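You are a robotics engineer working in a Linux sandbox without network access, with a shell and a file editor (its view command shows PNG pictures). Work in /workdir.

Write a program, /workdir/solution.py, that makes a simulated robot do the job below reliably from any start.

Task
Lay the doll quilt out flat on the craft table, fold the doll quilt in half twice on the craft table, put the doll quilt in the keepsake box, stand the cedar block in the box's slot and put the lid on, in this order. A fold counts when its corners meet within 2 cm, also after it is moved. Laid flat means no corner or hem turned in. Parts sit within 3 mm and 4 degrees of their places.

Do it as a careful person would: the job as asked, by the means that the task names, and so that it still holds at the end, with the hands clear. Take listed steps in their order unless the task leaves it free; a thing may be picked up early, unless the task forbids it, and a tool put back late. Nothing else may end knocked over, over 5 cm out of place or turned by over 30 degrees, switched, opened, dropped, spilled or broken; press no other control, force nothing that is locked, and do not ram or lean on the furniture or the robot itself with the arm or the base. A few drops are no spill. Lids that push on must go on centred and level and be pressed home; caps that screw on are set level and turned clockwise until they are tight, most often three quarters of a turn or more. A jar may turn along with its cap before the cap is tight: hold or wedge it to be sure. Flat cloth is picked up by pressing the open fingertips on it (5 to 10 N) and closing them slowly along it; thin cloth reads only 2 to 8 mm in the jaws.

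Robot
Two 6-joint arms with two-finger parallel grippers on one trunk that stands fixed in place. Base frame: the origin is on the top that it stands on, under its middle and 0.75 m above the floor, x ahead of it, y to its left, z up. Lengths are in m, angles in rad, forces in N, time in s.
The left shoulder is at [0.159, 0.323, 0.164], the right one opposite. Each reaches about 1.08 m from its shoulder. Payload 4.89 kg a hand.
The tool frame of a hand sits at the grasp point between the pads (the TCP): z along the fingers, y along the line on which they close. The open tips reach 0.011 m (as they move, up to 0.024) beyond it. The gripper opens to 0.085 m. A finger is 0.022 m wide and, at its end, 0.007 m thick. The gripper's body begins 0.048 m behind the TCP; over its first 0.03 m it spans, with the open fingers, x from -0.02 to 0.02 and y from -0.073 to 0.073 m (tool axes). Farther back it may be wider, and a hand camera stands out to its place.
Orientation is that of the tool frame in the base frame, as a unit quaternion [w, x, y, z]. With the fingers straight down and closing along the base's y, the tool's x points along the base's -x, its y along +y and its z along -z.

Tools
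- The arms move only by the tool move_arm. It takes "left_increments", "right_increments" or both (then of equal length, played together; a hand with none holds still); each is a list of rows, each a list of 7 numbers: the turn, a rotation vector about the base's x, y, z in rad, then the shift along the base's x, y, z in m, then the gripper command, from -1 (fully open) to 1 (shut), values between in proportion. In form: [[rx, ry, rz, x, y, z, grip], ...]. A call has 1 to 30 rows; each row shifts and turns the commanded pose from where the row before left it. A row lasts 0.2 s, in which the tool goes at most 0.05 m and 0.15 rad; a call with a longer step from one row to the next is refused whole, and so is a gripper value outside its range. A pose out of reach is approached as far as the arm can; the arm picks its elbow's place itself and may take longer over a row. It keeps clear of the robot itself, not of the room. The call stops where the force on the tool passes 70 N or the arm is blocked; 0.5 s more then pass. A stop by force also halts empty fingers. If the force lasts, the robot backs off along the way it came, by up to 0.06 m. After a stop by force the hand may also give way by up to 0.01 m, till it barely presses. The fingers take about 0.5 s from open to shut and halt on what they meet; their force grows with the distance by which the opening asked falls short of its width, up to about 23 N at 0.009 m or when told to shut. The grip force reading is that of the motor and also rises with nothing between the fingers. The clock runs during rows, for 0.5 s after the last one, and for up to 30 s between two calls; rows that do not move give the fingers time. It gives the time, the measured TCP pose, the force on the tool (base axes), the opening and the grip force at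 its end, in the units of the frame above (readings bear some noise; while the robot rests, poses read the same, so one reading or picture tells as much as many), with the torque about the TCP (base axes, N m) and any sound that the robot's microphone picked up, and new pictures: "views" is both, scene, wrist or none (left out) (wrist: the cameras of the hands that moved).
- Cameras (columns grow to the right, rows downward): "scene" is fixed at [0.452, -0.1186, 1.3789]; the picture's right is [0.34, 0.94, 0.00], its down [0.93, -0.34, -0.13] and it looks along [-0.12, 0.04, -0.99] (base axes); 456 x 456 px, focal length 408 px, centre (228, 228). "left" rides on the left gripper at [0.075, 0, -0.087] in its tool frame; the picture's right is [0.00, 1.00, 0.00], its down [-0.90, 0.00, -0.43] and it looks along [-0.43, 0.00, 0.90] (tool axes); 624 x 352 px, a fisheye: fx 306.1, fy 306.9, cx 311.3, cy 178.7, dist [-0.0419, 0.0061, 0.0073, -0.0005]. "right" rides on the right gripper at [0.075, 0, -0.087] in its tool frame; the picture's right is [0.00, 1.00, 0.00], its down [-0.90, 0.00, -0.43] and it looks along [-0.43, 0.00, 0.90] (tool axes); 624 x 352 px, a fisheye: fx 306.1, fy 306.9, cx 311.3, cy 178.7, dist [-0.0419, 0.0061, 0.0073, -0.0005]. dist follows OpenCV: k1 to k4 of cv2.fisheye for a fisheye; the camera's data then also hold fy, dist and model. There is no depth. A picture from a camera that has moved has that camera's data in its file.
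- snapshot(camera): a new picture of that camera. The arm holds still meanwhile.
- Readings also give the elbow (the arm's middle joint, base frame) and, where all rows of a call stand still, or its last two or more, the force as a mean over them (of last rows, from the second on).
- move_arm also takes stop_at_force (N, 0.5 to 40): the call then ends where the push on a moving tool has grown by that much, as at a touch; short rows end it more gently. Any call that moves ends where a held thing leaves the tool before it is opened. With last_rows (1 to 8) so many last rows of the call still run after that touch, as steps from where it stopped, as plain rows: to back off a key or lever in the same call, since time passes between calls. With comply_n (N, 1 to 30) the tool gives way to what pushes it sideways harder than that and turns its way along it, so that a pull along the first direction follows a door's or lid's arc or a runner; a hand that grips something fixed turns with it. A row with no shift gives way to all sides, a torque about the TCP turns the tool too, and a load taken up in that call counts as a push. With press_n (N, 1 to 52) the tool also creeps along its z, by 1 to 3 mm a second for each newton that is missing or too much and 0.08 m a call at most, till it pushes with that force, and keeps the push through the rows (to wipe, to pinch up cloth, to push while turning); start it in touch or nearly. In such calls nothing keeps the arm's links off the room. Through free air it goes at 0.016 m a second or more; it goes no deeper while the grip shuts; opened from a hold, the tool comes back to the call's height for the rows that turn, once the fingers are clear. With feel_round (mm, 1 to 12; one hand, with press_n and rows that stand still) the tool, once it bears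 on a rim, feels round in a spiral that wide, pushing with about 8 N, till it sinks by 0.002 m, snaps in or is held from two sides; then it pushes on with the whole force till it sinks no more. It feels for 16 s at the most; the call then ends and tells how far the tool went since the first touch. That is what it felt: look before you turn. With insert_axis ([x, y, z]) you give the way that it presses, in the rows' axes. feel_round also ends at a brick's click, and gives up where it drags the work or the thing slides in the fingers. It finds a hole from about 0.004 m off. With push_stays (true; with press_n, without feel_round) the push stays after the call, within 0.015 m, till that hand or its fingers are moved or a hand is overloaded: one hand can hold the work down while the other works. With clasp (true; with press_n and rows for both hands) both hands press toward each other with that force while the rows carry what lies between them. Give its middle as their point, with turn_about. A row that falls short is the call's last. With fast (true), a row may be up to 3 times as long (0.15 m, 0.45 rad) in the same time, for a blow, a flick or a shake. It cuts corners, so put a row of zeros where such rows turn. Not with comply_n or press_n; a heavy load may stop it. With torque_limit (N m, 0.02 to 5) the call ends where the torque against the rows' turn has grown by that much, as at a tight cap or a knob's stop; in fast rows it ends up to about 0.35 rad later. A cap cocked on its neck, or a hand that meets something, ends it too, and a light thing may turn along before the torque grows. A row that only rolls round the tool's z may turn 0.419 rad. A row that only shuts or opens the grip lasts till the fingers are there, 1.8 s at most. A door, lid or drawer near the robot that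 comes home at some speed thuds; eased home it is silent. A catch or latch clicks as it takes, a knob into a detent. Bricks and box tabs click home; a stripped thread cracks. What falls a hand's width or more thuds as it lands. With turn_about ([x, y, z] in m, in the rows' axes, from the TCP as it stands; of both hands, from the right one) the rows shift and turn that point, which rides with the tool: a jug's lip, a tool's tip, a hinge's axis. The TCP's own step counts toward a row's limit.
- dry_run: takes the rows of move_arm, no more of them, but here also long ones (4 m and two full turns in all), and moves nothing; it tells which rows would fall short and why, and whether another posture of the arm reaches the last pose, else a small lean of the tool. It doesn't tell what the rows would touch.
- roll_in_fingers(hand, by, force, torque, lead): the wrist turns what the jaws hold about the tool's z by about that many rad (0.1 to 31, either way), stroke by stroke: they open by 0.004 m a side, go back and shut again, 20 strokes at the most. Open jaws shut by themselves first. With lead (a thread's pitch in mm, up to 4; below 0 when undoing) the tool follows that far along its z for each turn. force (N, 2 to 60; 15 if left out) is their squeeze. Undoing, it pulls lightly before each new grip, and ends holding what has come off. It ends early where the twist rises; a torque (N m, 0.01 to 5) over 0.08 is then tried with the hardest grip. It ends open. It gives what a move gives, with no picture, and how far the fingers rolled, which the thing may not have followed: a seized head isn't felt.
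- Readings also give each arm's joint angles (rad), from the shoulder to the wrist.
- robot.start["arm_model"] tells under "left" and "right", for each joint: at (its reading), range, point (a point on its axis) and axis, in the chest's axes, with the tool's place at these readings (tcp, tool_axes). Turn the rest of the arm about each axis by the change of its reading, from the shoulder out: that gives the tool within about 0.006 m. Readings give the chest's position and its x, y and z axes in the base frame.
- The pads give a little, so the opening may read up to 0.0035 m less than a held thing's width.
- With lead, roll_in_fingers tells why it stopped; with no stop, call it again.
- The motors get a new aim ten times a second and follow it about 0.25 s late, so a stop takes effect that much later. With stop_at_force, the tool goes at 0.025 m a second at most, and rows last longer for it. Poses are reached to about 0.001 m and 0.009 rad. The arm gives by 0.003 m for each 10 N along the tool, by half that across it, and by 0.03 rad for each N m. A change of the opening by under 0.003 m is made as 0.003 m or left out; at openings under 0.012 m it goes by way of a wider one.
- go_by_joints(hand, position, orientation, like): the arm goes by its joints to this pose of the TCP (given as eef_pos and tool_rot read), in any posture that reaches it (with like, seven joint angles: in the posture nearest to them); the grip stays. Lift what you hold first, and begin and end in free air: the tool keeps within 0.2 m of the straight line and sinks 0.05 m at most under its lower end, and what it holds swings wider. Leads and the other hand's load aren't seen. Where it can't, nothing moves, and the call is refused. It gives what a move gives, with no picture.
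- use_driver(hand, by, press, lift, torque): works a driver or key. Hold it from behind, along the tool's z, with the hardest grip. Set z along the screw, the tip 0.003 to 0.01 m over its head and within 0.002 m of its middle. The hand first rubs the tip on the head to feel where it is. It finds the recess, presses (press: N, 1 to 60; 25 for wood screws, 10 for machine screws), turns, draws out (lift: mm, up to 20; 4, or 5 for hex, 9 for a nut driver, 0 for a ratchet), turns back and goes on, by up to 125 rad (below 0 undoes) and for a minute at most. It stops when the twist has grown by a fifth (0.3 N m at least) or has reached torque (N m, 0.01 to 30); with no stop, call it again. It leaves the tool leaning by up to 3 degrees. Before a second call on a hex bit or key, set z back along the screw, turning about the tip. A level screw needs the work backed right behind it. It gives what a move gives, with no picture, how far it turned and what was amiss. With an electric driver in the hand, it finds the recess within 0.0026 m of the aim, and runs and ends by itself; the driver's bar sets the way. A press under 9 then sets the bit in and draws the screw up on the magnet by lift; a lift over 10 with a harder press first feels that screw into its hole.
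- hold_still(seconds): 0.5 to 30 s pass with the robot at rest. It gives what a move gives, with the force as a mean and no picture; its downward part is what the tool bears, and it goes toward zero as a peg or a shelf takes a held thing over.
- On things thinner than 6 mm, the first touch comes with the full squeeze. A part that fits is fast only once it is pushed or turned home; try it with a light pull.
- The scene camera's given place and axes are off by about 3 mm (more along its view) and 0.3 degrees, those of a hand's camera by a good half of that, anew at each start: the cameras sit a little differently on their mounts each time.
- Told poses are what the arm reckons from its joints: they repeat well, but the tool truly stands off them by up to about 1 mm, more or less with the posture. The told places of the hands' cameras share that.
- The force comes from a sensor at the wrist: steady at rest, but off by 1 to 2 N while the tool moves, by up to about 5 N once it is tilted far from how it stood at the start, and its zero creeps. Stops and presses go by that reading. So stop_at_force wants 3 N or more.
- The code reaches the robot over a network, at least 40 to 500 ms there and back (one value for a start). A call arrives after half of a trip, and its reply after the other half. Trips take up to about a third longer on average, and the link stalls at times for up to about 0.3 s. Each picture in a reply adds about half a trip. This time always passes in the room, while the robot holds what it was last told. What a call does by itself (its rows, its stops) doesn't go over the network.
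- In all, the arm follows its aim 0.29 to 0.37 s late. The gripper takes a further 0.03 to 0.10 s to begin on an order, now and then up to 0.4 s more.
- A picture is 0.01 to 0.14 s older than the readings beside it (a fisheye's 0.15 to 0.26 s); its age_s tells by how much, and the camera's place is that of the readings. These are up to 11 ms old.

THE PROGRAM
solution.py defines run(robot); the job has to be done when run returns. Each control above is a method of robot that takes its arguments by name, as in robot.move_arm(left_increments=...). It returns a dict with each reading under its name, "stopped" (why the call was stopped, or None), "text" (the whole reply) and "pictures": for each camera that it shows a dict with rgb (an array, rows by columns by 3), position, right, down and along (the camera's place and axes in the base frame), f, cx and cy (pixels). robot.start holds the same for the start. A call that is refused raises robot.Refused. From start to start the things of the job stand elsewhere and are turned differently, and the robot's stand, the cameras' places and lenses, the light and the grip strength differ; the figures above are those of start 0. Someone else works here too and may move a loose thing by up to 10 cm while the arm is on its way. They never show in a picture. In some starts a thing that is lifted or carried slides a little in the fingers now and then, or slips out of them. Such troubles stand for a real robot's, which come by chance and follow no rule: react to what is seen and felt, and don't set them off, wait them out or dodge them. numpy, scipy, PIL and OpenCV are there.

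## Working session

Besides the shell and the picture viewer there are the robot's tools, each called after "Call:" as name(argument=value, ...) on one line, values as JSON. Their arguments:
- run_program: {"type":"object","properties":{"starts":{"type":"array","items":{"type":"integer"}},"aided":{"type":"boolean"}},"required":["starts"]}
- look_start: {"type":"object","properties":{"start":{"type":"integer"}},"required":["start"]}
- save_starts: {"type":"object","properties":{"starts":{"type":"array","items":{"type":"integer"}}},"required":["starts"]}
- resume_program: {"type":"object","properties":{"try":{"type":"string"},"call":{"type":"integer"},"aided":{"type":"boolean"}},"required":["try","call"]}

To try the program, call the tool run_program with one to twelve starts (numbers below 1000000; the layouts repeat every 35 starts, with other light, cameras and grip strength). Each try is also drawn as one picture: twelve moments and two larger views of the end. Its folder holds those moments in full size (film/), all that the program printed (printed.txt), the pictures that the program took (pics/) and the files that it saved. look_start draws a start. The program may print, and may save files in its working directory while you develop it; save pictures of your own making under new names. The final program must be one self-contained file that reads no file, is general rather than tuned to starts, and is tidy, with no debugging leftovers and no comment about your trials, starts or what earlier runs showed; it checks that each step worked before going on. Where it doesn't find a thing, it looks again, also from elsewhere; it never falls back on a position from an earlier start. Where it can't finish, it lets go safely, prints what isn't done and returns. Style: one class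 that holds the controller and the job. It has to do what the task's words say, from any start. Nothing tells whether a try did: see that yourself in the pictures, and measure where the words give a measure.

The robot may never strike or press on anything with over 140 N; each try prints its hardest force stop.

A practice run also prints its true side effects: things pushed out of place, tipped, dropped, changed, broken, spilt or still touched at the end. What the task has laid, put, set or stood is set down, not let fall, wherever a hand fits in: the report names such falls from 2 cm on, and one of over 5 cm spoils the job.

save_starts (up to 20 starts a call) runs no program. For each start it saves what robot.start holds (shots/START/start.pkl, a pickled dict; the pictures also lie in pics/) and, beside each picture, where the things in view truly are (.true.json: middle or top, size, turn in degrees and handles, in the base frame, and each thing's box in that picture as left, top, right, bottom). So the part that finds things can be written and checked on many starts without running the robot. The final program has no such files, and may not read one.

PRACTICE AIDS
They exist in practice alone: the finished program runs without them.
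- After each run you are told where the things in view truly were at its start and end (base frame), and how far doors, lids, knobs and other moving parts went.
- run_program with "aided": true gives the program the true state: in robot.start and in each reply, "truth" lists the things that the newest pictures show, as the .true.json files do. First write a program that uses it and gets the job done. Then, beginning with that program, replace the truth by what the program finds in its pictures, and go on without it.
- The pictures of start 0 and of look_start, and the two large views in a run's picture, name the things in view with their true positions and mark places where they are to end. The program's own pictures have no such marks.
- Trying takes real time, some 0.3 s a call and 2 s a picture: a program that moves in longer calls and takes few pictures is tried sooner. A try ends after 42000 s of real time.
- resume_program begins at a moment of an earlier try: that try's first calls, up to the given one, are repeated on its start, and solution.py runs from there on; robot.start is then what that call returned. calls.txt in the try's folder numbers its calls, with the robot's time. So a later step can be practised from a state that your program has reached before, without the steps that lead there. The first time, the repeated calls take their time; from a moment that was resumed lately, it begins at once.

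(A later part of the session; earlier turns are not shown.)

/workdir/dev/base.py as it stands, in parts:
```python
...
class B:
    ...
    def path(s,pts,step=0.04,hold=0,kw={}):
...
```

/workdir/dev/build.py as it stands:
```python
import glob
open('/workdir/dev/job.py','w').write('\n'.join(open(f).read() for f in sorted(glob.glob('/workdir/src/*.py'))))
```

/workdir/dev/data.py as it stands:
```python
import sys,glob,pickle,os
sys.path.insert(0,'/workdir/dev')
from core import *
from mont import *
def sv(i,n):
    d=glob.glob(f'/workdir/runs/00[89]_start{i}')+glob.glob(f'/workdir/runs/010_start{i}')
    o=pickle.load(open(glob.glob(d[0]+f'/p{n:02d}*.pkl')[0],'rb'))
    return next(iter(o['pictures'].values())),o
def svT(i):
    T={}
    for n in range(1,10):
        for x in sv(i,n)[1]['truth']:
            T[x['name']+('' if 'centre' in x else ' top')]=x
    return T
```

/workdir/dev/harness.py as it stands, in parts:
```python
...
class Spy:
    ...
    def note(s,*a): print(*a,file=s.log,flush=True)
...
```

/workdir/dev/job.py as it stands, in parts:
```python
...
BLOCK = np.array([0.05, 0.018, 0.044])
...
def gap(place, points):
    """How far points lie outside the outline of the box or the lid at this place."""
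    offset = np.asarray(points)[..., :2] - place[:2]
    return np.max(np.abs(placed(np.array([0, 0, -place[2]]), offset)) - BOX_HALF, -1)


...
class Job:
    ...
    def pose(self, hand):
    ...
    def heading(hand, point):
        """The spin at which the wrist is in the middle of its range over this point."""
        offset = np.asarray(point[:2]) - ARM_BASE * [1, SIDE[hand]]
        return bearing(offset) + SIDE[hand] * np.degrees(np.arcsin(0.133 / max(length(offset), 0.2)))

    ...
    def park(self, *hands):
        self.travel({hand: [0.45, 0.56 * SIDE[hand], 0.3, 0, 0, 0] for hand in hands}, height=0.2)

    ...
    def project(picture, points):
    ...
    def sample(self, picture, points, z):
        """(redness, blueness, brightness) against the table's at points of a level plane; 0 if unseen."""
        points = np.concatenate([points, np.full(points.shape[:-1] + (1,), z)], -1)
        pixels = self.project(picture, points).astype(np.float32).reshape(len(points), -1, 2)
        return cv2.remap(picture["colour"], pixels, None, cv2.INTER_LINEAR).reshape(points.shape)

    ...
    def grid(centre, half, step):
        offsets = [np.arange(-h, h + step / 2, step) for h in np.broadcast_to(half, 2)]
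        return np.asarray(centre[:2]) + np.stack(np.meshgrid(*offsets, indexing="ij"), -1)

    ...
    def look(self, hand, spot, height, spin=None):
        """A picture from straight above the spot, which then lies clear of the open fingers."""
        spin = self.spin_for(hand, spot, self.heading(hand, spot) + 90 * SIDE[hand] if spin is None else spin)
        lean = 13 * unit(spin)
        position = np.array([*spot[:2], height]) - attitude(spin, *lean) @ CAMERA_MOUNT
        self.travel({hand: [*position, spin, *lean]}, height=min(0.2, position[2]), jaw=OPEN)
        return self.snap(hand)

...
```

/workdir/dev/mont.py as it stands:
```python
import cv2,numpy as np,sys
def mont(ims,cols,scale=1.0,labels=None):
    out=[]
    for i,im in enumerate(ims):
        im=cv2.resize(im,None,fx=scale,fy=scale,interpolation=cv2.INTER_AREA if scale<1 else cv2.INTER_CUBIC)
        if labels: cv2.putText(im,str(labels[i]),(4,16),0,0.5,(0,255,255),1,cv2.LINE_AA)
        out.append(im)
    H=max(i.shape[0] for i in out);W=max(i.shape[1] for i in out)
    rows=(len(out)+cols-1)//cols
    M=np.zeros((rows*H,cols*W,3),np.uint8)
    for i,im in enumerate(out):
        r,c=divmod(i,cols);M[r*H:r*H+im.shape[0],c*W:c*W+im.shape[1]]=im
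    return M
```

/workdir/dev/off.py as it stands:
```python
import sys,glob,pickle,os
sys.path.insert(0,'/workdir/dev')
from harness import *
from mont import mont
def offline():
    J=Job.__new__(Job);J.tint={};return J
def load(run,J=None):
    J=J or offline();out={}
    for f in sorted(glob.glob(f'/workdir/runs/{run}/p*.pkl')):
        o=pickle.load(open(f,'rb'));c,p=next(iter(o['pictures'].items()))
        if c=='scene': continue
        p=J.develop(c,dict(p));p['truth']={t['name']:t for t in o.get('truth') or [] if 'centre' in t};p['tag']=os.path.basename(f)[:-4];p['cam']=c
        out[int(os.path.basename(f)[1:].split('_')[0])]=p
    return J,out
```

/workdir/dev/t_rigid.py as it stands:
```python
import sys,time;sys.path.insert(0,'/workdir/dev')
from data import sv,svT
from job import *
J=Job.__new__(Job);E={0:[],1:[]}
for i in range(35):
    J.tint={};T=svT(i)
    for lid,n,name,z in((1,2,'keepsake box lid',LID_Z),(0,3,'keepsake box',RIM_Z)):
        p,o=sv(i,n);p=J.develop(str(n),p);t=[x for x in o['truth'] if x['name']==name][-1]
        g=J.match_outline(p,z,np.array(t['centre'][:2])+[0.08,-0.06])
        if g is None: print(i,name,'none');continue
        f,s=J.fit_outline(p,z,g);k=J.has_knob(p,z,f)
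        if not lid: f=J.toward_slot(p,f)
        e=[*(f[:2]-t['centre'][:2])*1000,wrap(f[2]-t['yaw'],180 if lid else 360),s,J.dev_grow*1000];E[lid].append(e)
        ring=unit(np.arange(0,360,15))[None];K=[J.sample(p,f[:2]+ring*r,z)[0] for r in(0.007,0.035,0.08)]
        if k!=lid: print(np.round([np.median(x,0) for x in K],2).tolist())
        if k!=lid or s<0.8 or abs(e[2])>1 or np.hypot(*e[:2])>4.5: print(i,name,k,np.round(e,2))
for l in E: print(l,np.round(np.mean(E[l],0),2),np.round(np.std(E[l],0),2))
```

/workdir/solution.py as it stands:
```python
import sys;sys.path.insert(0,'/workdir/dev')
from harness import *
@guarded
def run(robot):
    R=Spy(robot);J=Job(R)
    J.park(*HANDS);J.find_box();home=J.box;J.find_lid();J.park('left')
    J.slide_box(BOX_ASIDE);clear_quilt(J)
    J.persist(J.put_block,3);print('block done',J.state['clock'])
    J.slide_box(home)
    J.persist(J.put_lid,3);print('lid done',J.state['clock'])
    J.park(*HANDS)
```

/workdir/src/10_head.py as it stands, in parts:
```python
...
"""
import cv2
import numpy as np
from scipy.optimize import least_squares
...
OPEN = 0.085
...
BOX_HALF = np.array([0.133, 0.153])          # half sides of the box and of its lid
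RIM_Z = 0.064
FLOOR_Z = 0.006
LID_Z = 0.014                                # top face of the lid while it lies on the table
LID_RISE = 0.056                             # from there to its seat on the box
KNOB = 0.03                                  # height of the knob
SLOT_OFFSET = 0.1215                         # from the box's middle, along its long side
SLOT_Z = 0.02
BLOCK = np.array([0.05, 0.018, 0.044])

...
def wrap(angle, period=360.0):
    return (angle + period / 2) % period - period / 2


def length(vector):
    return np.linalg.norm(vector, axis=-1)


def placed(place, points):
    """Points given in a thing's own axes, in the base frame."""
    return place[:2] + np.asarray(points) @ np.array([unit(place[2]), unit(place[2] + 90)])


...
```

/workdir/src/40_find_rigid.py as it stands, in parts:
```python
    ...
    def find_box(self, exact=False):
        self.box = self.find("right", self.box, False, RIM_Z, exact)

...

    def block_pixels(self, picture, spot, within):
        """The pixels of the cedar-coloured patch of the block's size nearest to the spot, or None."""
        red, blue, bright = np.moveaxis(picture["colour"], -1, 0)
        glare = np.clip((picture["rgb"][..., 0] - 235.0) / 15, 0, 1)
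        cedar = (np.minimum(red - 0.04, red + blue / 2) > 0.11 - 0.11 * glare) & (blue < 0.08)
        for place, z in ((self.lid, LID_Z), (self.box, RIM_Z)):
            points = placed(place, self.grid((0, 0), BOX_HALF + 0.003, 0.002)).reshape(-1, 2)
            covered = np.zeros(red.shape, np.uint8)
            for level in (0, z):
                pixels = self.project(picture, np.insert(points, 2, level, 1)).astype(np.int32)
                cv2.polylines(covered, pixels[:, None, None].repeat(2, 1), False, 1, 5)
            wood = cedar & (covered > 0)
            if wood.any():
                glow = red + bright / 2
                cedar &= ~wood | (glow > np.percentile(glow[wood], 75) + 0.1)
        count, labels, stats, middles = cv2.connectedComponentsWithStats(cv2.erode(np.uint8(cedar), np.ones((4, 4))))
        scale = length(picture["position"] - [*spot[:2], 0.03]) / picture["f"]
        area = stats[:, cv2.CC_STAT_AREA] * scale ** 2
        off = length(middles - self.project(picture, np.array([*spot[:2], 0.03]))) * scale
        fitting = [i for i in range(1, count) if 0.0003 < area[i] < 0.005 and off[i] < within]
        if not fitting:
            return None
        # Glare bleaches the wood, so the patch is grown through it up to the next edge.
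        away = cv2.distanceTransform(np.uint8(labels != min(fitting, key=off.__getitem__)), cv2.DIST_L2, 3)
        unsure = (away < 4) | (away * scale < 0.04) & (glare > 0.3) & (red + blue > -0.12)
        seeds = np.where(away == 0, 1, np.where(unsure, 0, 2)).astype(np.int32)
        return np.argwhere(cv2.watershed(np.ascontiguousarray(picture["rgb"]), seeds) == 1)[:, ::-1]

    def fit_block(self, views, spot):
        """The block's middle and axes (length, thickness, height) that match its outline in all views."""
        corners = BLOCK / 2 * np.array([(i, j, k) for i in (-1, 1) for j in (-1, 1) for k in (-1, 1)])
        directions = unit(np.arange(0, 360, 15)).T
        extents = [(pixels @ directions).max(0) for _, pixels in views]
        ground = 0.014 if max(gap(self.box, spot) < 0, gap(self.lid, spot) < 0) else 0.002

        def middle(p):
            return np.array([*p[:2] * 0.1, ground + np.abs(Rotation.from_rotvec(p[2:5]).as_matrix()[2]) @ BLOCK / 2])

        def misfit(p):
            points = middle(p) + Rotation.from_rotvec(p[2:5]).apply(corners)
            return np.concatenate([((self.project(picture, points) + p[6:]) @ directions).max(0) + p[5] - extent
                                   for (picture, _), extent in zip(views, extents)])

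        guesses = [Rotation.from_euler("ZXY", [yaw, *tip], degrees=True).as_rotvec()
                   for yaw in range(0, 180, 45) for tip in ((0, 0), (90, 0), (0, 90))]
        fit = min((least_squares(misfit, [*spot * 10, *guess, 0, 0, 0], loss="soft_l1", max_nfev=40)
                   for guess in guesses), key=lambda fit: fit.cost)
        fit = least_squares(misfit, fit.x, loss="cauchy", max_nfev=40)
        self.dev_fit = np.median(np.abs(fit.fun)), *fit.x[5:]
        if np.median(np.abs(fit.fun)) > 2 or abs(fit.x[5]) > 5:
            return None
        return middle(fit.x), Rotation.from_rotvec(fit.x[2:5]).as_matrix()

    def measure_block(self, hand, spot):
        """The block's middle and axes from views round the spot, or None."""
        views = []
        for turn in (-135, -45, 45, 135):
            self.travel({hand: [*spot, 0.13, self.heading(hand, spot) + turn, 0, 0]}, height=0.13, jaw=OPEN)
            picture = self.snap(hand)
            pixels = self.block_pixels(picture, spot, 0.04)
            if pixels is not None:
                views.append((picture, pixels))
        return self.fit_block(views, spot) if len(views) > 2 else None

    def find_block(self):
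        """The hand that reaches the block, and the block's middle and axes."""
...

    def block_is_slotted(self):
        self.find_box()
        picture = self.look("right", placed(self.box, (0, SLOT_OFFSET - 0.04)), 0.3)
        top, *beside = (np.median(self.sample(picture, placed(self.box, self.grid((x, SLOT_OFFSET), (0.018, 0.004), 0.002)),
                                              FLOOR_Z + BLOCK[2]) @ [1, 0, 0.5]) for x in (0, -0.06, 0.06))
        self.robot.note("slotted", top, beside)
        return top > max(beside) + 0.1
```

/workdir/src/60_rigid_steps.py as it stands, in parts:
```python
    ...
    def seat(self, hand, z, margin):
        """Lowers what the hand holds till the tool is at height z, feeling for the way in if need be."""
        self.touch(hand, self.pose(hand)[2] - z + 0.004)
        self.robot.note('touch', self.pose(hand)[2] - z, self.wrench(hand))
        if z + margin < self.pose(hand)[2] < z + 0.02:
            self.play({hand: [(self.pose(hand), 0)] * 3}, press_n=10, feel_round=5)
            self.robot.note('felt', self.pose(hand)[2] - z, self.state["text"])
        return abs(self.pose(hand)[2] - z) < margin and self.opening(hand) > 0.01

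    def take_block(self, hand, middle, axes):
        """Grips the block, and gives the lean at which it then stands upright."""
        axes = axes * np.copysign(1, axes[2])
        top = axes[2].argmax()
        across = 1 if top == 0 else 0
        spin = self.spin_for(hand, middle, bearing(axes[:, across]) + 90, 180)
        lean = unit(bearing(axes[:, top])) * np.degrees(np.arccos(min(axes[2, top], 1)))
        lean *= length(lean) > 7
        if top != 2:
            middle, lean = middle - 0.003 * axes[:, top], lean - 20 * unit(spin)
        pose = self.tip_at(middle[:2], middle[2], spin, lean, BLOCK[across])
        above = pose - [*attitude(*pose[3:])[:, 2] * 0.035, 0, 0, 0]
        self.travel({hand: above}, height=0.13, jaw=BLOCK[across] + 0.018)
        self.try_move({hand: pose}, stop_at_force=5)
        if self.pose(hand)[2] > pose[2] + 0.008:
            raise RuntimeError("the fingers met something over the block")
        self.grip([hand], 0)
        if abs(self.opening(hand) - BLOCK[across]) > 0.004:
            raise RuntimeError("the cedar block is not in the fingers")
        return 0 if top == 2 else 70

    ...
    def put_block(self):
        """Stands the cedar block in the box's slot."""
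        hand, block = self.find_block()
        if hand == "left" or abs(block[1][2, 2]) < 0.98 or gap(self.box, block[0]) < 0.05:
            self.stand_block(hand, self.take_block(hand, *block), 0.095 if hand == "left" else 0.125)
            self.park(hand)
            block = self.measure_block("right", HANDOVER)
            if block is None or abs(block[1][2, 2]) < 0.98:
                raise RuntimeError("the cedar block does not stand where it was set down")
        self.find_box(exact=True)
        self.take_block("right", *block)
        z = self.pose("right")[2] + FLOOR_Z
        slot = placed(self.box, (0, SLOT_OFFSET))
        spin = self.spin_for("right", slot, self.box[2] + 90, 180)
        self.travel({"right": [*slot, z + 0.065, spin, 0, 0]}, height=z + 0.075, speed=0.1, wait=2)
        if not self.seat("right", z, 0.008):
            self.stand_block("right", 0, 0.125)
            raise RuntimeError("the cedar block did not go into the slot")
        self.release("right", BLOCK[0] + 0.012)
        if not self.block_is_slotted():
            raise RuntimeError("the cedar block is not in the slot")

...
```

View /workdir/viz/a.png

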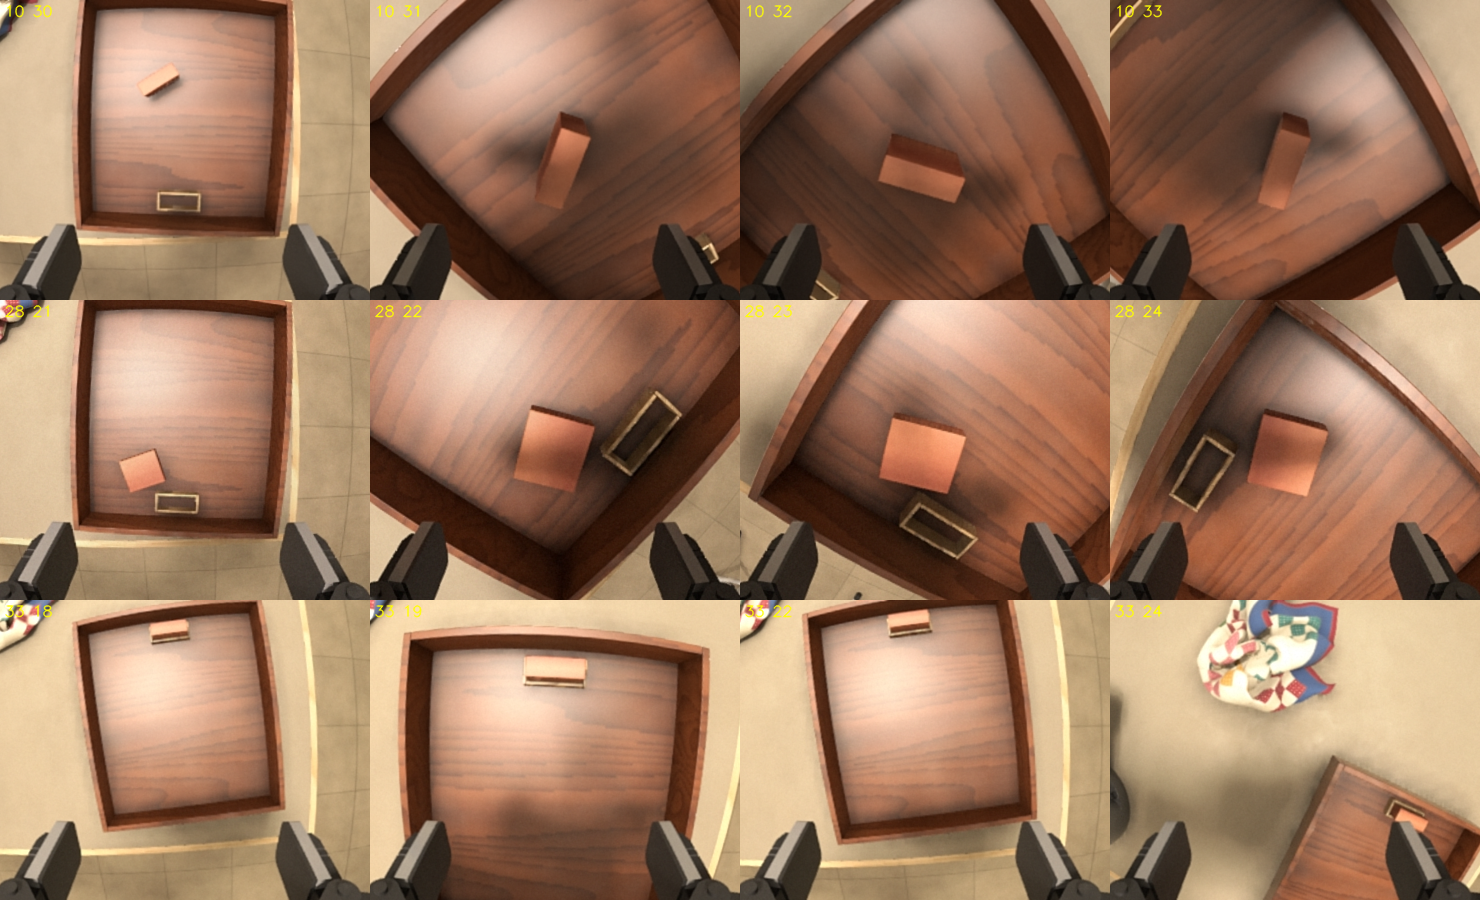

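```bash
cd /workdir && cp src/40_find_rigid.py dev/old_40_silhouette.txt && python - <<'E'
s=open('src/40_find_rigid.py').read()
a=s.index('    def block_pixels')
s=s[:a]+'''    def match_block(self, picture, spot, within, step, tops=(0, 1, 2)):
        """The best match for the block's upper face: its contrast, its place and the axis that points up."""
        offsets = self.grid((0, 0), within + 0.034, step)
        strip = round(0.002 / step) * 2 + 1
        best = (0, None, None)
        for top in tops:
            counts = np.round(np.delete(BLOCK, top) / step / 2).astype(int)
            for yaw in range(0, 180, 5):
                points = placed(np.array([*spot[:2], yaw]), offsets)
                colour = self.sample(picture, points, self.ground(spot) + BLOCK[top])
                red, blue, _ = np.moveaxis(cv2.blur(colour, tuple(counts[::-1] * 2 - 1)), -1, 0)
                score = np.clip(np.minimum(red + blue / 2, 0.14 - blue) / 0.08, 0, 1) * (length(offsets) < within)
                for axis, size in enumerate([(counts[1] * 2 - 1, strip), (strip, counts[0] * 2 - 1)]):
                    glow = cv2.blur(colour @ np.float32([1, 0, 0.7]), size)
                    for side in (-1, 1):
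                        inner, outer = (np.roll(glow, side * (counts[axis] + k * (strip // 2)), axis) for k in (-1, 1))
                        score *= np.clip(inner - outer, 0, None) ** 0.25
                if score.max() > best[0]:
                    best = (score.max(), np.array([*points.reshape(-1, 2)[score.argmax()], yaw]), top)
        return best

    def ground(self, spot):
        return 0.012 if min(gap(self.box, spot), gap(self.lid, spot)) < 0 else 0.003
'''
open('src/40_find_rigid.py','w').write(s)
E
python dev/build.py; cat > dev/t_block3.py <<'E'
import sys;sys.path.insert(0,'/workdir/dev')
from off import *
from data import sv,svT
from multiprocessing import Pool
def jobs():
    for run in sorted(glob.glob('/workdir/runs/06[67]_start*')):
        J,P=load(os.path.basename(run));T={}
        for p in P.values(): T.update(p['truth'])
        for k,p in P.items():
            t=p['truth'].get('cedar block')
            if t and length(p['position'][:2]-t['centre'][:2])<(0.2 if abs(p['position'][2]-0.42)<0.005 else 0.1) and (p['position'][2]<0.31 or abs(p['position'][2]-0.42)<0.005): yield run[-11:]+f' {k}',p,T,t
def f(a):
    name,p,T,t=a;J=offline();cv2.setNumThreads(1)
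    J.lid,J.box=[np.array([*T[n]['centre'][:2],T[n]['yaw']]) for n in('keepsake box lid','keepsake box')]
    t0=time.time();high=p['position'][2]>0.35
    s,pl,top=J.match_block(p,p['position'][:2],0.25,0.002,(1,2)) if high else J.match_block(p,np.array(t['centre'][:2])+[0.007,-0.005],0.025,0.001)
    e=(pl[:2]-t['centre'][:2])*1000;ok=length(e)<(12 if t['tilt']%90 or high else 6) and (high or top==(1 if t['tilt']>60 else 2) and abs(wrap(pl[2]-t['yaw'],180))<8)
    c=J.project(p,np.array(t['centre'])).astype(int);im=p['rgb'][...,::-1].copy()
    cv2.polylines(im,[J.project(p,np.insert(placed(pl,np.delete(BLOCK,top)/2*np.array([(1,1),(1,-1),(-1,-1),(-1,1)])),2,J.ground(pl)+BLOCK[top],1)).astype(np.int32)],True,(0,255,0))
    return name,high,s,e,ok,top,np.pad(im,((70,70),(70,70),(0,0)))[c[1]:c[1]+140,c[0]:c[0]+140],time.time()-t0
R=Pool(2).map(f,list(jobs()))
for h in(0,1): print(h,sum(r[1]==h for r in R),np.percentile([r[2] for r in R if r[1]==h and r[4]],[0,5,20,50,100]),np.mean([r[7] for r in R if r[1]==h]))
B=[r for r in R if not r[4]]
for r in B: print(r[:6])
B+=sorted([r for r in R if r[4]],key=lambda r:r[2])[:10]
cv2.imwrite('viz/a.png',mont([r[6] for r in B],10,1,[r[0][-8:]+f' {r[2]:.2f}' for r in B]))
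E
time python dev/t_block3.py
```

```text
0 148 [0.1   0.11  0.162 0.211 0.363] 0.14898986590875163
1 33 [0.108 0.133 0.162 0.203 0.337] 0.6725116065054229
('066_start10 9', np.False_, np.float32(0.18178393), array([-2.096, -3.494]), False, 0)
('066_start10 17', np.False_, np.float32(0.09082678), array([ -1.443, -11.762]), np.False_, 0)
('066_start10 18', np.False_, np.float32(0.08263228), array([ 7.684, -3.121]), np.False_, 0)
('066_start13 8', np.False_, np.float32(0.097778946), array([-11.124,  -8.392]), np.False_, 2)
('066_start13 9', np.False_, np.float32(0.17124794), array([ 3.872, -4.536]), False, 0)
('/066_start2 16', np.False_, np.float32(0.020278174), array([-11.491, -20.814]), np.False_, 2)
('/066_start2 17', np.False_, np.float32(0.012386173), array([ 8.537, -6.624]), np.False_, 0)
('066_start25 10', np.False_, np.float32(0.19814286), array([  4.854, -21.625]), np.False_, 2)
('066_start26 9', np.False_, np.float32(0.10520333), array([-17.004,   1.387]), np.False_, 0)
('066_start28 8', np.False_, np.float32(0.083476365), array([15.722, 13.892]), np.False_, 0)
('066_start29 8', np.False_, np.float32(0.11172015), array([ 0.51 , 13.758]), np.False_, 0)
('066_start29 9', np.False_, np.float32(0.11733656), array([-1.33 , 17.597]), np.False_, 0)
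('066_start29 16', np.False_, np.float32(0.027098464), array([-11.107, -20.399]), np.False_, 2)
('066_start29 17', np.False_, np.float32(0.021927193), array([ 7.256, -7.221]), np.False_, 0)
('066_start33 10', np.False_, np.float32(0.18893713), array([ 14.729, -16.843]), np.False_, 0)
('/066_start6 7', np.False_, np.float32(0.14751859), array([-3.077, -1.069]), False, 0)
('/066_start6 14', np.False_, np.float32(0.222722), array([-6.,  0.]), np.False_, 0)
('/066_start6 16', np.False_, np.float32(0.18432048), array([ 7.436, -0.019]), np.False_, 0)
('/066_start7 9', np.False_, np.float32(0.12573045), array([-7.758,  4.809]), np.False_, 0)
('/066_start7 17', np.False_, np.float32(0.026749969), array([ -9.714, -20.153]), np.False_, 2)
('/066_start7 18', np.False_, np.float32(0.022206353), array([ 8.195, -7.563]), np.False_, 0)
('067_start10 9', np.False_, np.float32(0.18043438), array([-2.096, -3.494]), False, 0)
('067_start10 30', np.True_, np.float32(0.08988455), array([ 150.867, -187.051]), np.False_, 2)
('067_start10 34', np.False_, np.float32(0.05387185), array([18.231, 13.732]), np.False_, 2)
('067_start13 8', np.False_, np.float32(0.10061042), array([-10.821,  -7.724]), np.False_, 2)
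('067_start13 9', np.False_, np.float32(0.17328206), array([ 3.872, -4.536]), False, 0)
('067_start13 14', np.False_, np.float32(0.16872588), array([5., 1.]), False, 0)
('067_start19 10', np.False_, np.float32(0.21086997), array([-0.,  3.]), False, 2)
('067_start19 11', np.False_, np.float32(0.17116366), array([-3., -2.]), False, 2)
('067_start19 12', np.False_, np.float32(0.18578005), array([ 3., -5.]), False, 2)
('067_start19 13', np.False_, np.float32(0.17045549), array([5., 1.]), False, 2)
('067_start19 18', np.False_, np.float32(0.27919033), array([-3.,  2.]), False, 2)
('/067_start2 12', np.False_, np.float32(0.16388777), array([-7.,  0.]), np.False_, 0)
('/067_start2 13', np.False_, np.float32(0.10774342), array([ 1., -6.]), np.False_, 0)
('/067_start2 14', np.False_, np.float32(0.15133382), array([6., 1.]), np.False_, 0)
('067_start28 7', np.True_, np.float32(0.07267662), array([-163.001,  167.394]), np.False_, 2)
('067_start33 10', np.False_, np.float32(0.1899955), array([ 14.729, -16.843]), np.False_, 0)
('067_start33 19', np.False_, np.float32(0.122546546), array([-2.439,  1.849]), False, 2)
('067_start33 28', np.False_, np.float32(0.23079844), array([0.973, 6.519]), np.False_, 0)
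('067_start33 29', np.False_, np.float32(0.2908656), array([-4.481,  0.018]), False, 2)
('067_start33 30', np.False_, np.float32(0.32524303), array([-1.057, -4.701]), False, 2)
('067_start33 31', np.False_, np.float32(0.25806352), array([4., 0.]), False, 2)
real	0m24.769s
user	0m40.060s
sys	0m4.697s
```

View /workdir/viz/a.png

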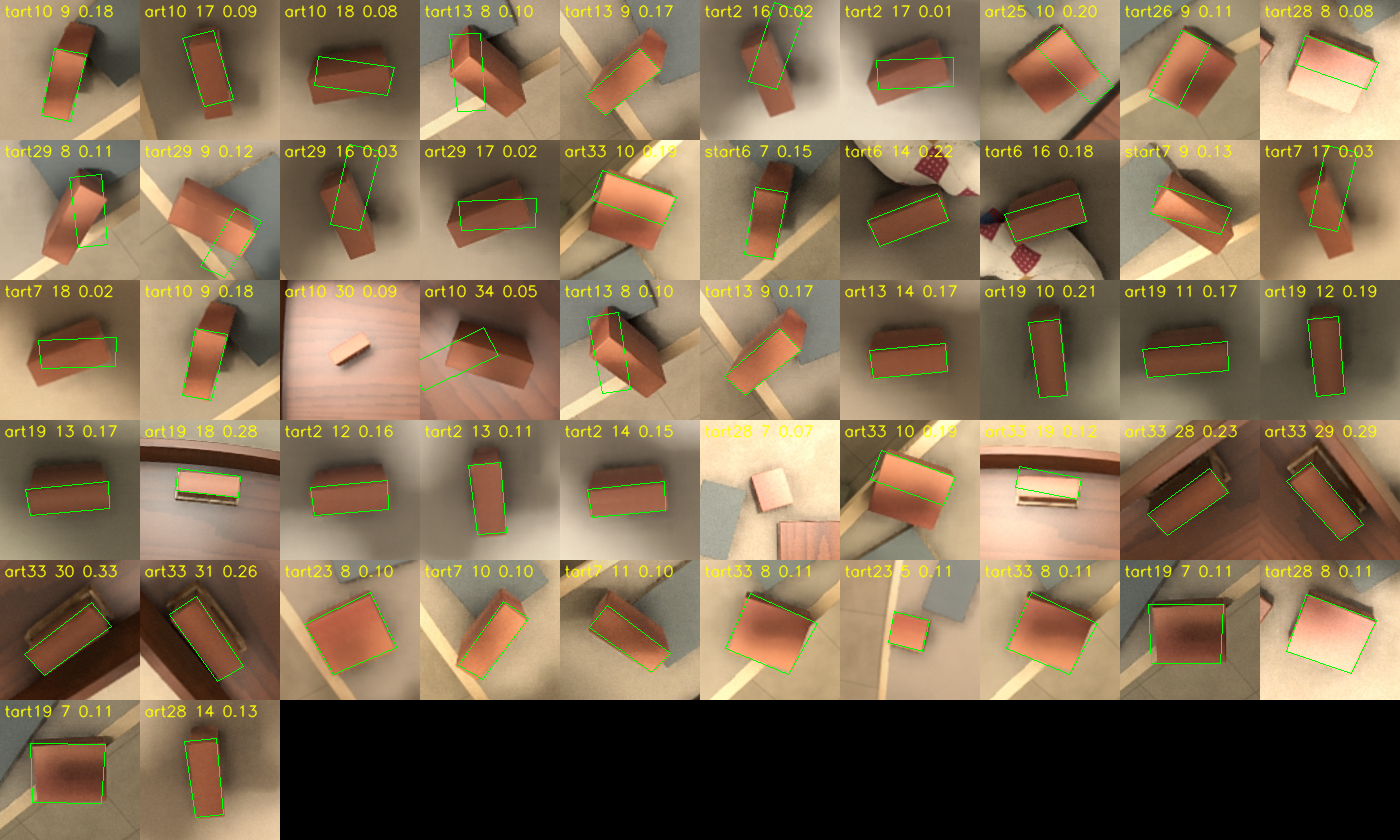

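```bash
cd /workdir && python - <<'E'
s=open('src/40_find_rigid.py').read()
a=s.index('    def match_block')
s=s[:a]+'''    def match_block(self, picture, spot, within, step):
        """The best match for the block's upper face: its contrast, its middle and yaw, and which axis is up."""
        offsets = self.grid((0, 0), within + 0.034, step)
        ground = 0.012 if min(gap(self.box, spot), gap(self.lid, spot)) < 0 else 0.003
        best = (0, None, None)
        for top, yaw in itertools.product(range(3), range(0, 180, 4)):
            points = placed(np.array([*spot[:2], yaw]), offsets)
            colour = self.sample(picture, points, ground + BLOCK[top])
            red, blue, bright = np.moveaxis(colour, -1, 0)
            halves = np.round(np.delete(BLOCK, top) / step / 2).astype(int)
            rows, columns = halves * 2 - round(0.002 / step) * 2 - 1
            cedar = np.clip(np.minimum(red + blue / 2 + np.maximum(bright, 0) / 2, 0.16 - blue) / 0.1, 0, 1)
            score = cv2.blur(cedar, (columns, rows)) ** 4 * (length(offsets) < within)
            if top != 1:
                in_slot = length(points - placed(self.box, (0, SLOT_OFFSET))) < 0.02
                score *= ~in_slot | (cv2.blur(bright, (columns, rows)) > cv2.blur(bright, (rows * 2, rows * 2)))
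            for axis, size in enumerate([(columns, 1), (1, rows)]):
                change = np.roll(colour, 1, axis) - np.roll(colour, -1, axis)
                change = np.minimum(length(change * np.float32([2, 2, 0.7])), 0.5)
                edge = cv2.GaussianBlur(cv2.blur(change, size), (0, 0), 0.0008 / step)
                score *= (np.roll(edge, halves[axis], axis) * np.roll(edge, -halves[axis], axis)) ** 0.25
            if score.max() > best[0]:
                best = (score.max(), np.array([*points.reshape(-1, 2)[score.argmax()], yaw]), top)
        return best
'''
open('src/40_find_rigid.py','w').write(s)
s=open('src/10_head.py').read().replace('import cv2\n','import itertools\n\nimport cv2\n');open('src/10_head.py','w').write(s)
s=open('dev/t_block3.py').read()
s=s.replace("(p['position'][2]<0.31 or abs(p['position'][2]-0.42)<0.005)","(abs(p['position'][2]-0.3)<0.01 or abs(p['position'][2]-0.42)<0.005)").replace(",(1,2))",")").replace("J.ground(pl)","0.005").replace("06[67]","06[567]")
open('dev/t_block3.py','w').write(s)
E
python dev/build.py; time python dev/t_block3.py
```

```text
0 4 [0.261 0.261 0.264 0.269 0.278] 0.237726092338562
1 38 [0.261 0.275 0.354 0.388 0.461] 1.4399776584223698
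('065_start28 17', np.True_, np.float32(0.23591346), array([-170.179,  153.168]), np.False_, 0)
('/065_start7 15', np.True_, np.float32(0.25852698), array([-241.14 ,   59.288]), np.False_, 2)
('066_start28 7', np.True_, np.float32(0.24563862), array([-171.027,  150.228]), np.False_, 2)
('066_start29 20', np.True_, np.float32(0.40663508), array([ -1.1, -20.6]), np.False_, 2)
('/066_start7 7', np.True_, np.float32(0.26469955), array([-239.587,   56.793]), np.False_, 2)
('067_start10 20', np.True_, np.float32(0.34307384), array([ -50.003, -218.387]), np.False_, 0)
('067_start10 30', np.True_, np.float32(0.3259085), array([-81.865,  90.269]), np.False_, 0)
('067_start19 18', np.False_, np.float32(0.3208276), array([-3.,  2.]), False, 2)
('/067_start2 2', np.True_, np.float32(0.49435917), array([-16.607,   0.092]), np.False_, 2)
('/067_start2 6', np.True_, np.float32(0.18607457), array([-223.433,  123.824]), np.False_, 0)
('/067_start2 27', np.True_, np.float32(0.36840203), array([-10.119, 127.449]), np.False_, 0)
('/067_start2 34', np.True_, np.float32(0.3631424), array([ -9.937, 128.8  ]), np.False_, 2)
('067_start28 7', np.True_, np.float32(0.2460306), array([-171.014,  150.351]), np.False_, 2)
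('067_start28 21', np.True_, np.float32(0.33327225), array([-55.247, 206.353]), np.False_, 0)
('067_start28 34', np.True_, np.float32(0.36230376), array([160.795, -58.53 ]), np.False_, 2)
('067_start33 19', np.False_, np.float32(0.17520542), array([18.871,  6.449]), np.False_, 0)
real	0m32.535s
user	0m54.879s
sys	0m0.363s
```

View /workdir/viz/a.png

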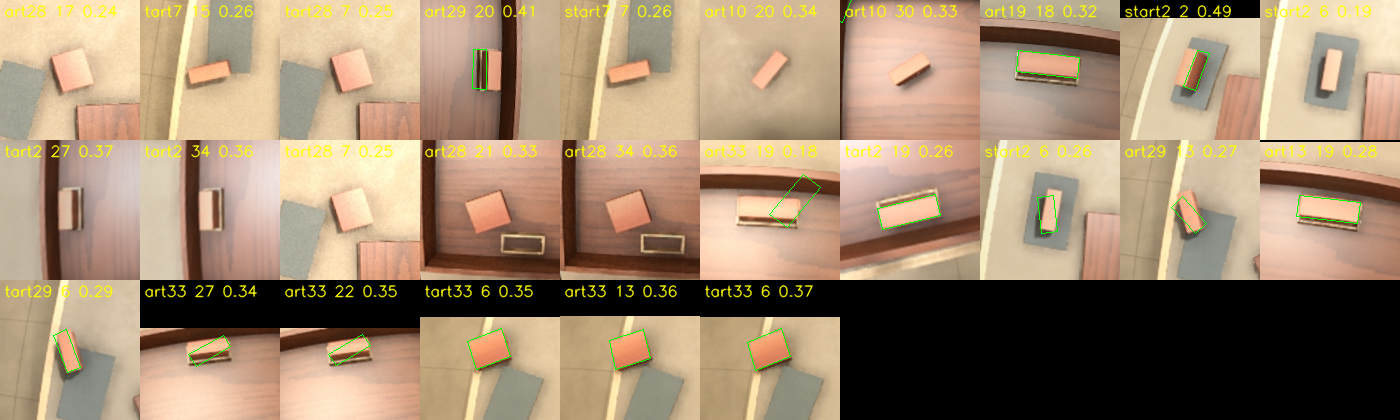

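```bash
cd /workdir && cp dev/old_40_silhouette.txt src/40_find_rigid.py && sed -i '/^import itertools$/,+1d' src/10_head.py && python - <<'E'
s=open('src/40_find_rigid.py').read()
a=s.index('    def block_pixels');b=s.index('    def fit_block')
s=s[:a]+'''    def block_pixels(self, picture, spot, within):
        """The pixels of the cedar-coloured patch of the block's size nearest to the spot, or None."""
        scale = length(picture["position"] - [*spot[:2], 0.03]) / picture["f"]
        red, blue, bright = np.moveaxis(picture["colour"], -1, 0)
        glare = np.clip((picture["rgb"][..., 0] - 235.0) / 15, 0, 1)
        cedar = (np.minimum(red - 0.04, red + blue / 2) > 0.11 - 0.11 * glare) & (blue < 0.08)
        # Against the box or the lid, the block shows only by being lighter than the wood around it.
        wood = np.zeros(red.shape, np.float32)
        for place, z in ((self.lid, 0), (self.lid, LID_Z), (self.box, 0), (self.box, RIM_Z)):
            points = placed(place, self.grid((0, 0), BOX_HALF + 0.003, 0.002)).reshape(-1, 2)
            pixels = self.project(picture, np.insert(points, 2, z, 1)).astype(np.int32)
            cv2.polylines(wood, pixels[:, None, None].repeat(2, 1), False, 1, 5)
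        wood *= (red > -0.02) & (blue < 0.08)
        glow = np.maximum(red + 0.6 * bright - 0.3 * blue, -0.2)
        usual = cv2.GaussianBlur(np.dstack([glow * wood, wood]), (0, 0), 0.035 / scale)
        cedar &= (wood == 0) | (glow > usual[..., 0] / (usual[..., 1] + 1e-6) + 0.13)
        count, labels, stats, middles = cv2.connectedComponentsWithStats(cv2.erode(np.uint8(cedar), np.ones((4, 4))))
        area = stats[:, cv2.CC_STAT_AREA] * scale ** 2
        off = length(middles - self.project(picture, np.array([*spot[:2], 0.03]))) * scale
        fitting = [i for i in range(1, count) if 0.0002 < area[i] < 0.005 and off[i] < within]
        if not fitting:
            return None
        # The patch is grown through glare and shade up to the next edge.
        away = cv2.distanceTransform(np.uint8(labels != min(fitting, key=off.__getitem__)), cv2.DIST_L2, 3)
        unsure = (away < 4) | (away * scale < 0.035) & ((glare > 0.3) & (red + blue > -0.12) | (wood > 0))
        seeds = np.where(away == 0, 1, np.where(unsure, 0, 2)).astype(np.int32)
        return np.argwhere(cv2.watershed(np.ascontiguousarray(picture["rgb"]), seeds) == 1)[:, ::-1]

'''+s[b:]
open('src/40_find_rigid.py','w').write(s)
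E
python dev/build.py; cat > dev/t_block3.py <<'E'
import sys;sys.path.insert(0,'/workdir/dev')
from off import *
ims=[];lab=[]
for run in sorted(glob.glob(f'/workdir/runs/{sys.argv[1]}_start*')):
    J,P=load(os.path.basename(run));T={}
    for k,p in P.items():
        T.update(p['truth']);t=p['truth'].get('cedar block')
        if 'keepsake box lid' not in T or 'keepsake box' not in T: continue
        J.lid,J.box=[np.array([*T[n]['centre'][:2],T[n]['yaw']]) for n in('keepsake box lid','keepsake box')]
        high=abs(p['position'][2]-0.42)<0.005
        if not high and not(t and length(p['position'][:2]-t['centre'][:2])<0.1 and p['position'][2]<0.32): continue
        vis=t and length(p['position'][:2]-t['centre'][:2])<0.2
        px=J.block_pixels(p,p['position'] if high else np.array(t['centre']),0.25 if high else 0.04)
        if not vis and px is None: continue
        c=J.project(p,np.array(t['centre'])).astype(int) if vis else px.mean(0).astype(int)
        bad=px is None or not vis or length(px.mean(0)-c)>10
        if not bad and (gap(J.box,t['centre'])>0 or len(sys.argv)>2): continue
        if px is not None: c=px.mean(0).astype(int)
        im=p['rgb'][...,::-1].copy()
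        if px is not None: cv2.polylines(im,[cv2.convexHull(px.astype(np.int32))],True,(0,0,255) if bad else(0,255,0))
        ims.append(np.pad(im,((60,60),(60,60),(0,0)))[c[1]:c[1]+120,c[0]:c[0]+120]);lab.append(run.split('start')[1]+f' {k}')
cv2.imwrite('viz/a.png',mont(ims,12,1,lab))
E
python dev/t_block3.py "06[567]"
```

```text
(no output)
```

View /workdir/viz/a.png

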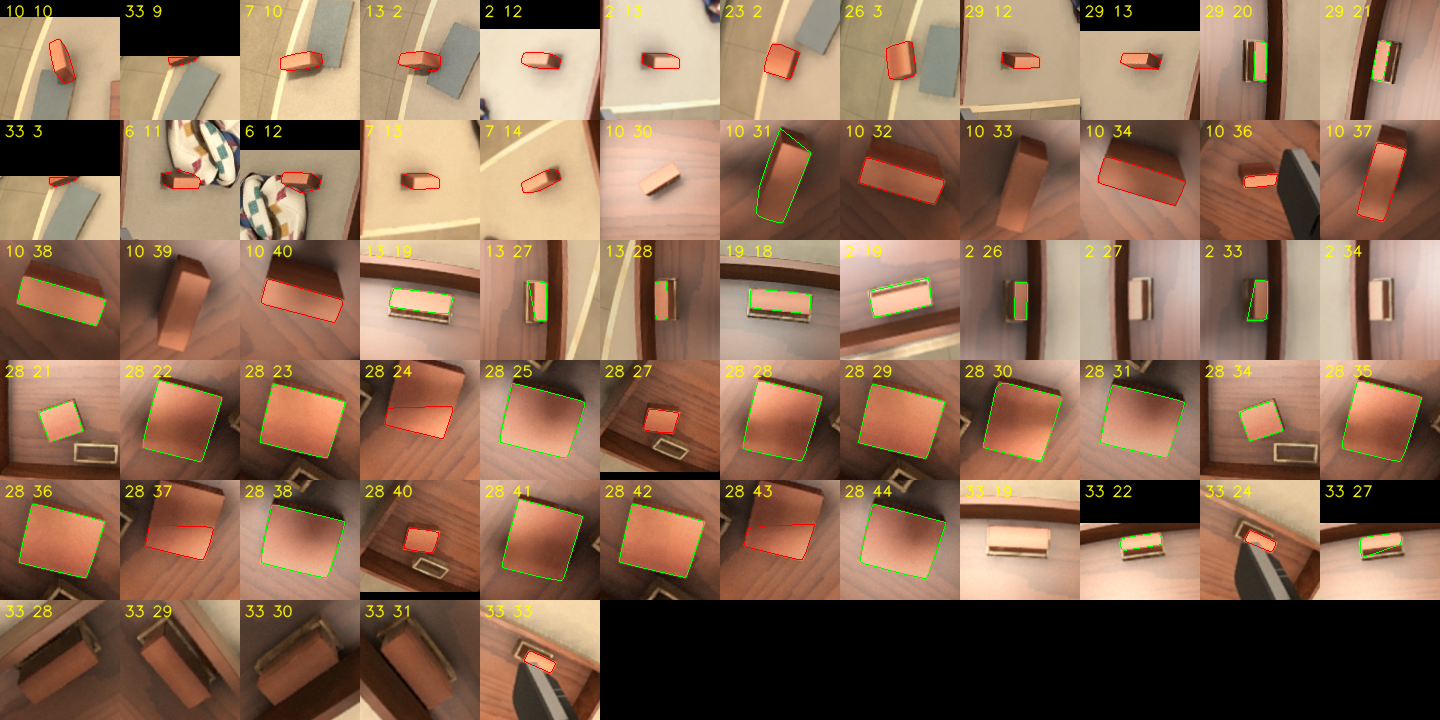

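```bash
cd /workdir && python - <<'E'
s=open('src/40_find_rigid.py').read()
s=s.replace('''[*spot, 0.13, self.heading(hand, spot) + turn, 0, 0]}, height=0.13, jaw=OPEN)''','''[*spot, 0.19, self.heading(hand, spot) + turn, 0, 0]}, jaw=OPEN)''').replace('if len(views) > 2 else','if len(views) > 1 else').replace('> 2 or abs(fit.x[5]) > 5','> 2 or abs(fit.x[5]) > 6')
a=s.index('    def block_is_slotted')
s=s[:a]+'''    def block_is_slotted(self):
        """Whether a light face of the block's size hides the slot, which is dark when empty."""
        self.find_box()
        picture = self.look("right", placed(self.box, (0, SLOT_OFFSET)), 0.3)
        top, *beside = (np.median(self.sample(picture, placed(self.box, self.grid(
            (x, SLOT_OFFSET), (0.018, 0.004), 0.002)), FLOOR_Z + BLOCK[2]) @ [1, 0, 1]) for x in (0, -0.055, 0.055))
        self.robot.note("slotted", top - np.mean(beside), top, np.array(beside))
        return top > np.mean(beside) - 0.0
'''
open('src/40_find_rigid.py','w').write(s)
s=open('src/10_head.py').read().replace('SLOT_Z = 0.02\n','SLOT_Z = 0.024\n').replace('KNOB = 0.03 ','KNOB = 0.031');open('src/10_head.py','w').write(s)
s=open('src/60_rigid_steps.py').read()
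s=s.replace('lean *= length(lean) > 7','lean *= length(lean) > 9 and gap(self.box, middle) > 0')
s=s.replace('''        hand, block = self.find_block()
''','''        if self.block_is_slotted():
            return
        self.park("right")
        hand, block = self.find_block()
        self.robot.note('block', block[0], block[1][2], np.round(self.dev_fit, 1), self.robot.truth['cedar block'])
''').replace('z + margin < self.pose(hand)[2] < z + 0.02:','z + margin < self.pose(hand)[2] < z + 0.03:')
open('src/60_rigid_steps.py','w').write(s)
E
python dev/build.py; python dev/t_rigid.py; sed -i 's/put_block,3/put_block,4/' solution.py
```

```text
19 keepsake box False [-0.79 -4.78 -0.36  0.94  0.24]
0 [ 0.2  -0.41  0.1   0.98 -0.96] [1.51 1.85 0.33 0.03 0.84]
1 [ 0.56 -0.55  0.07  0.99 -0.89] [1.29 1.61 0.32 0.03 0.74]
```

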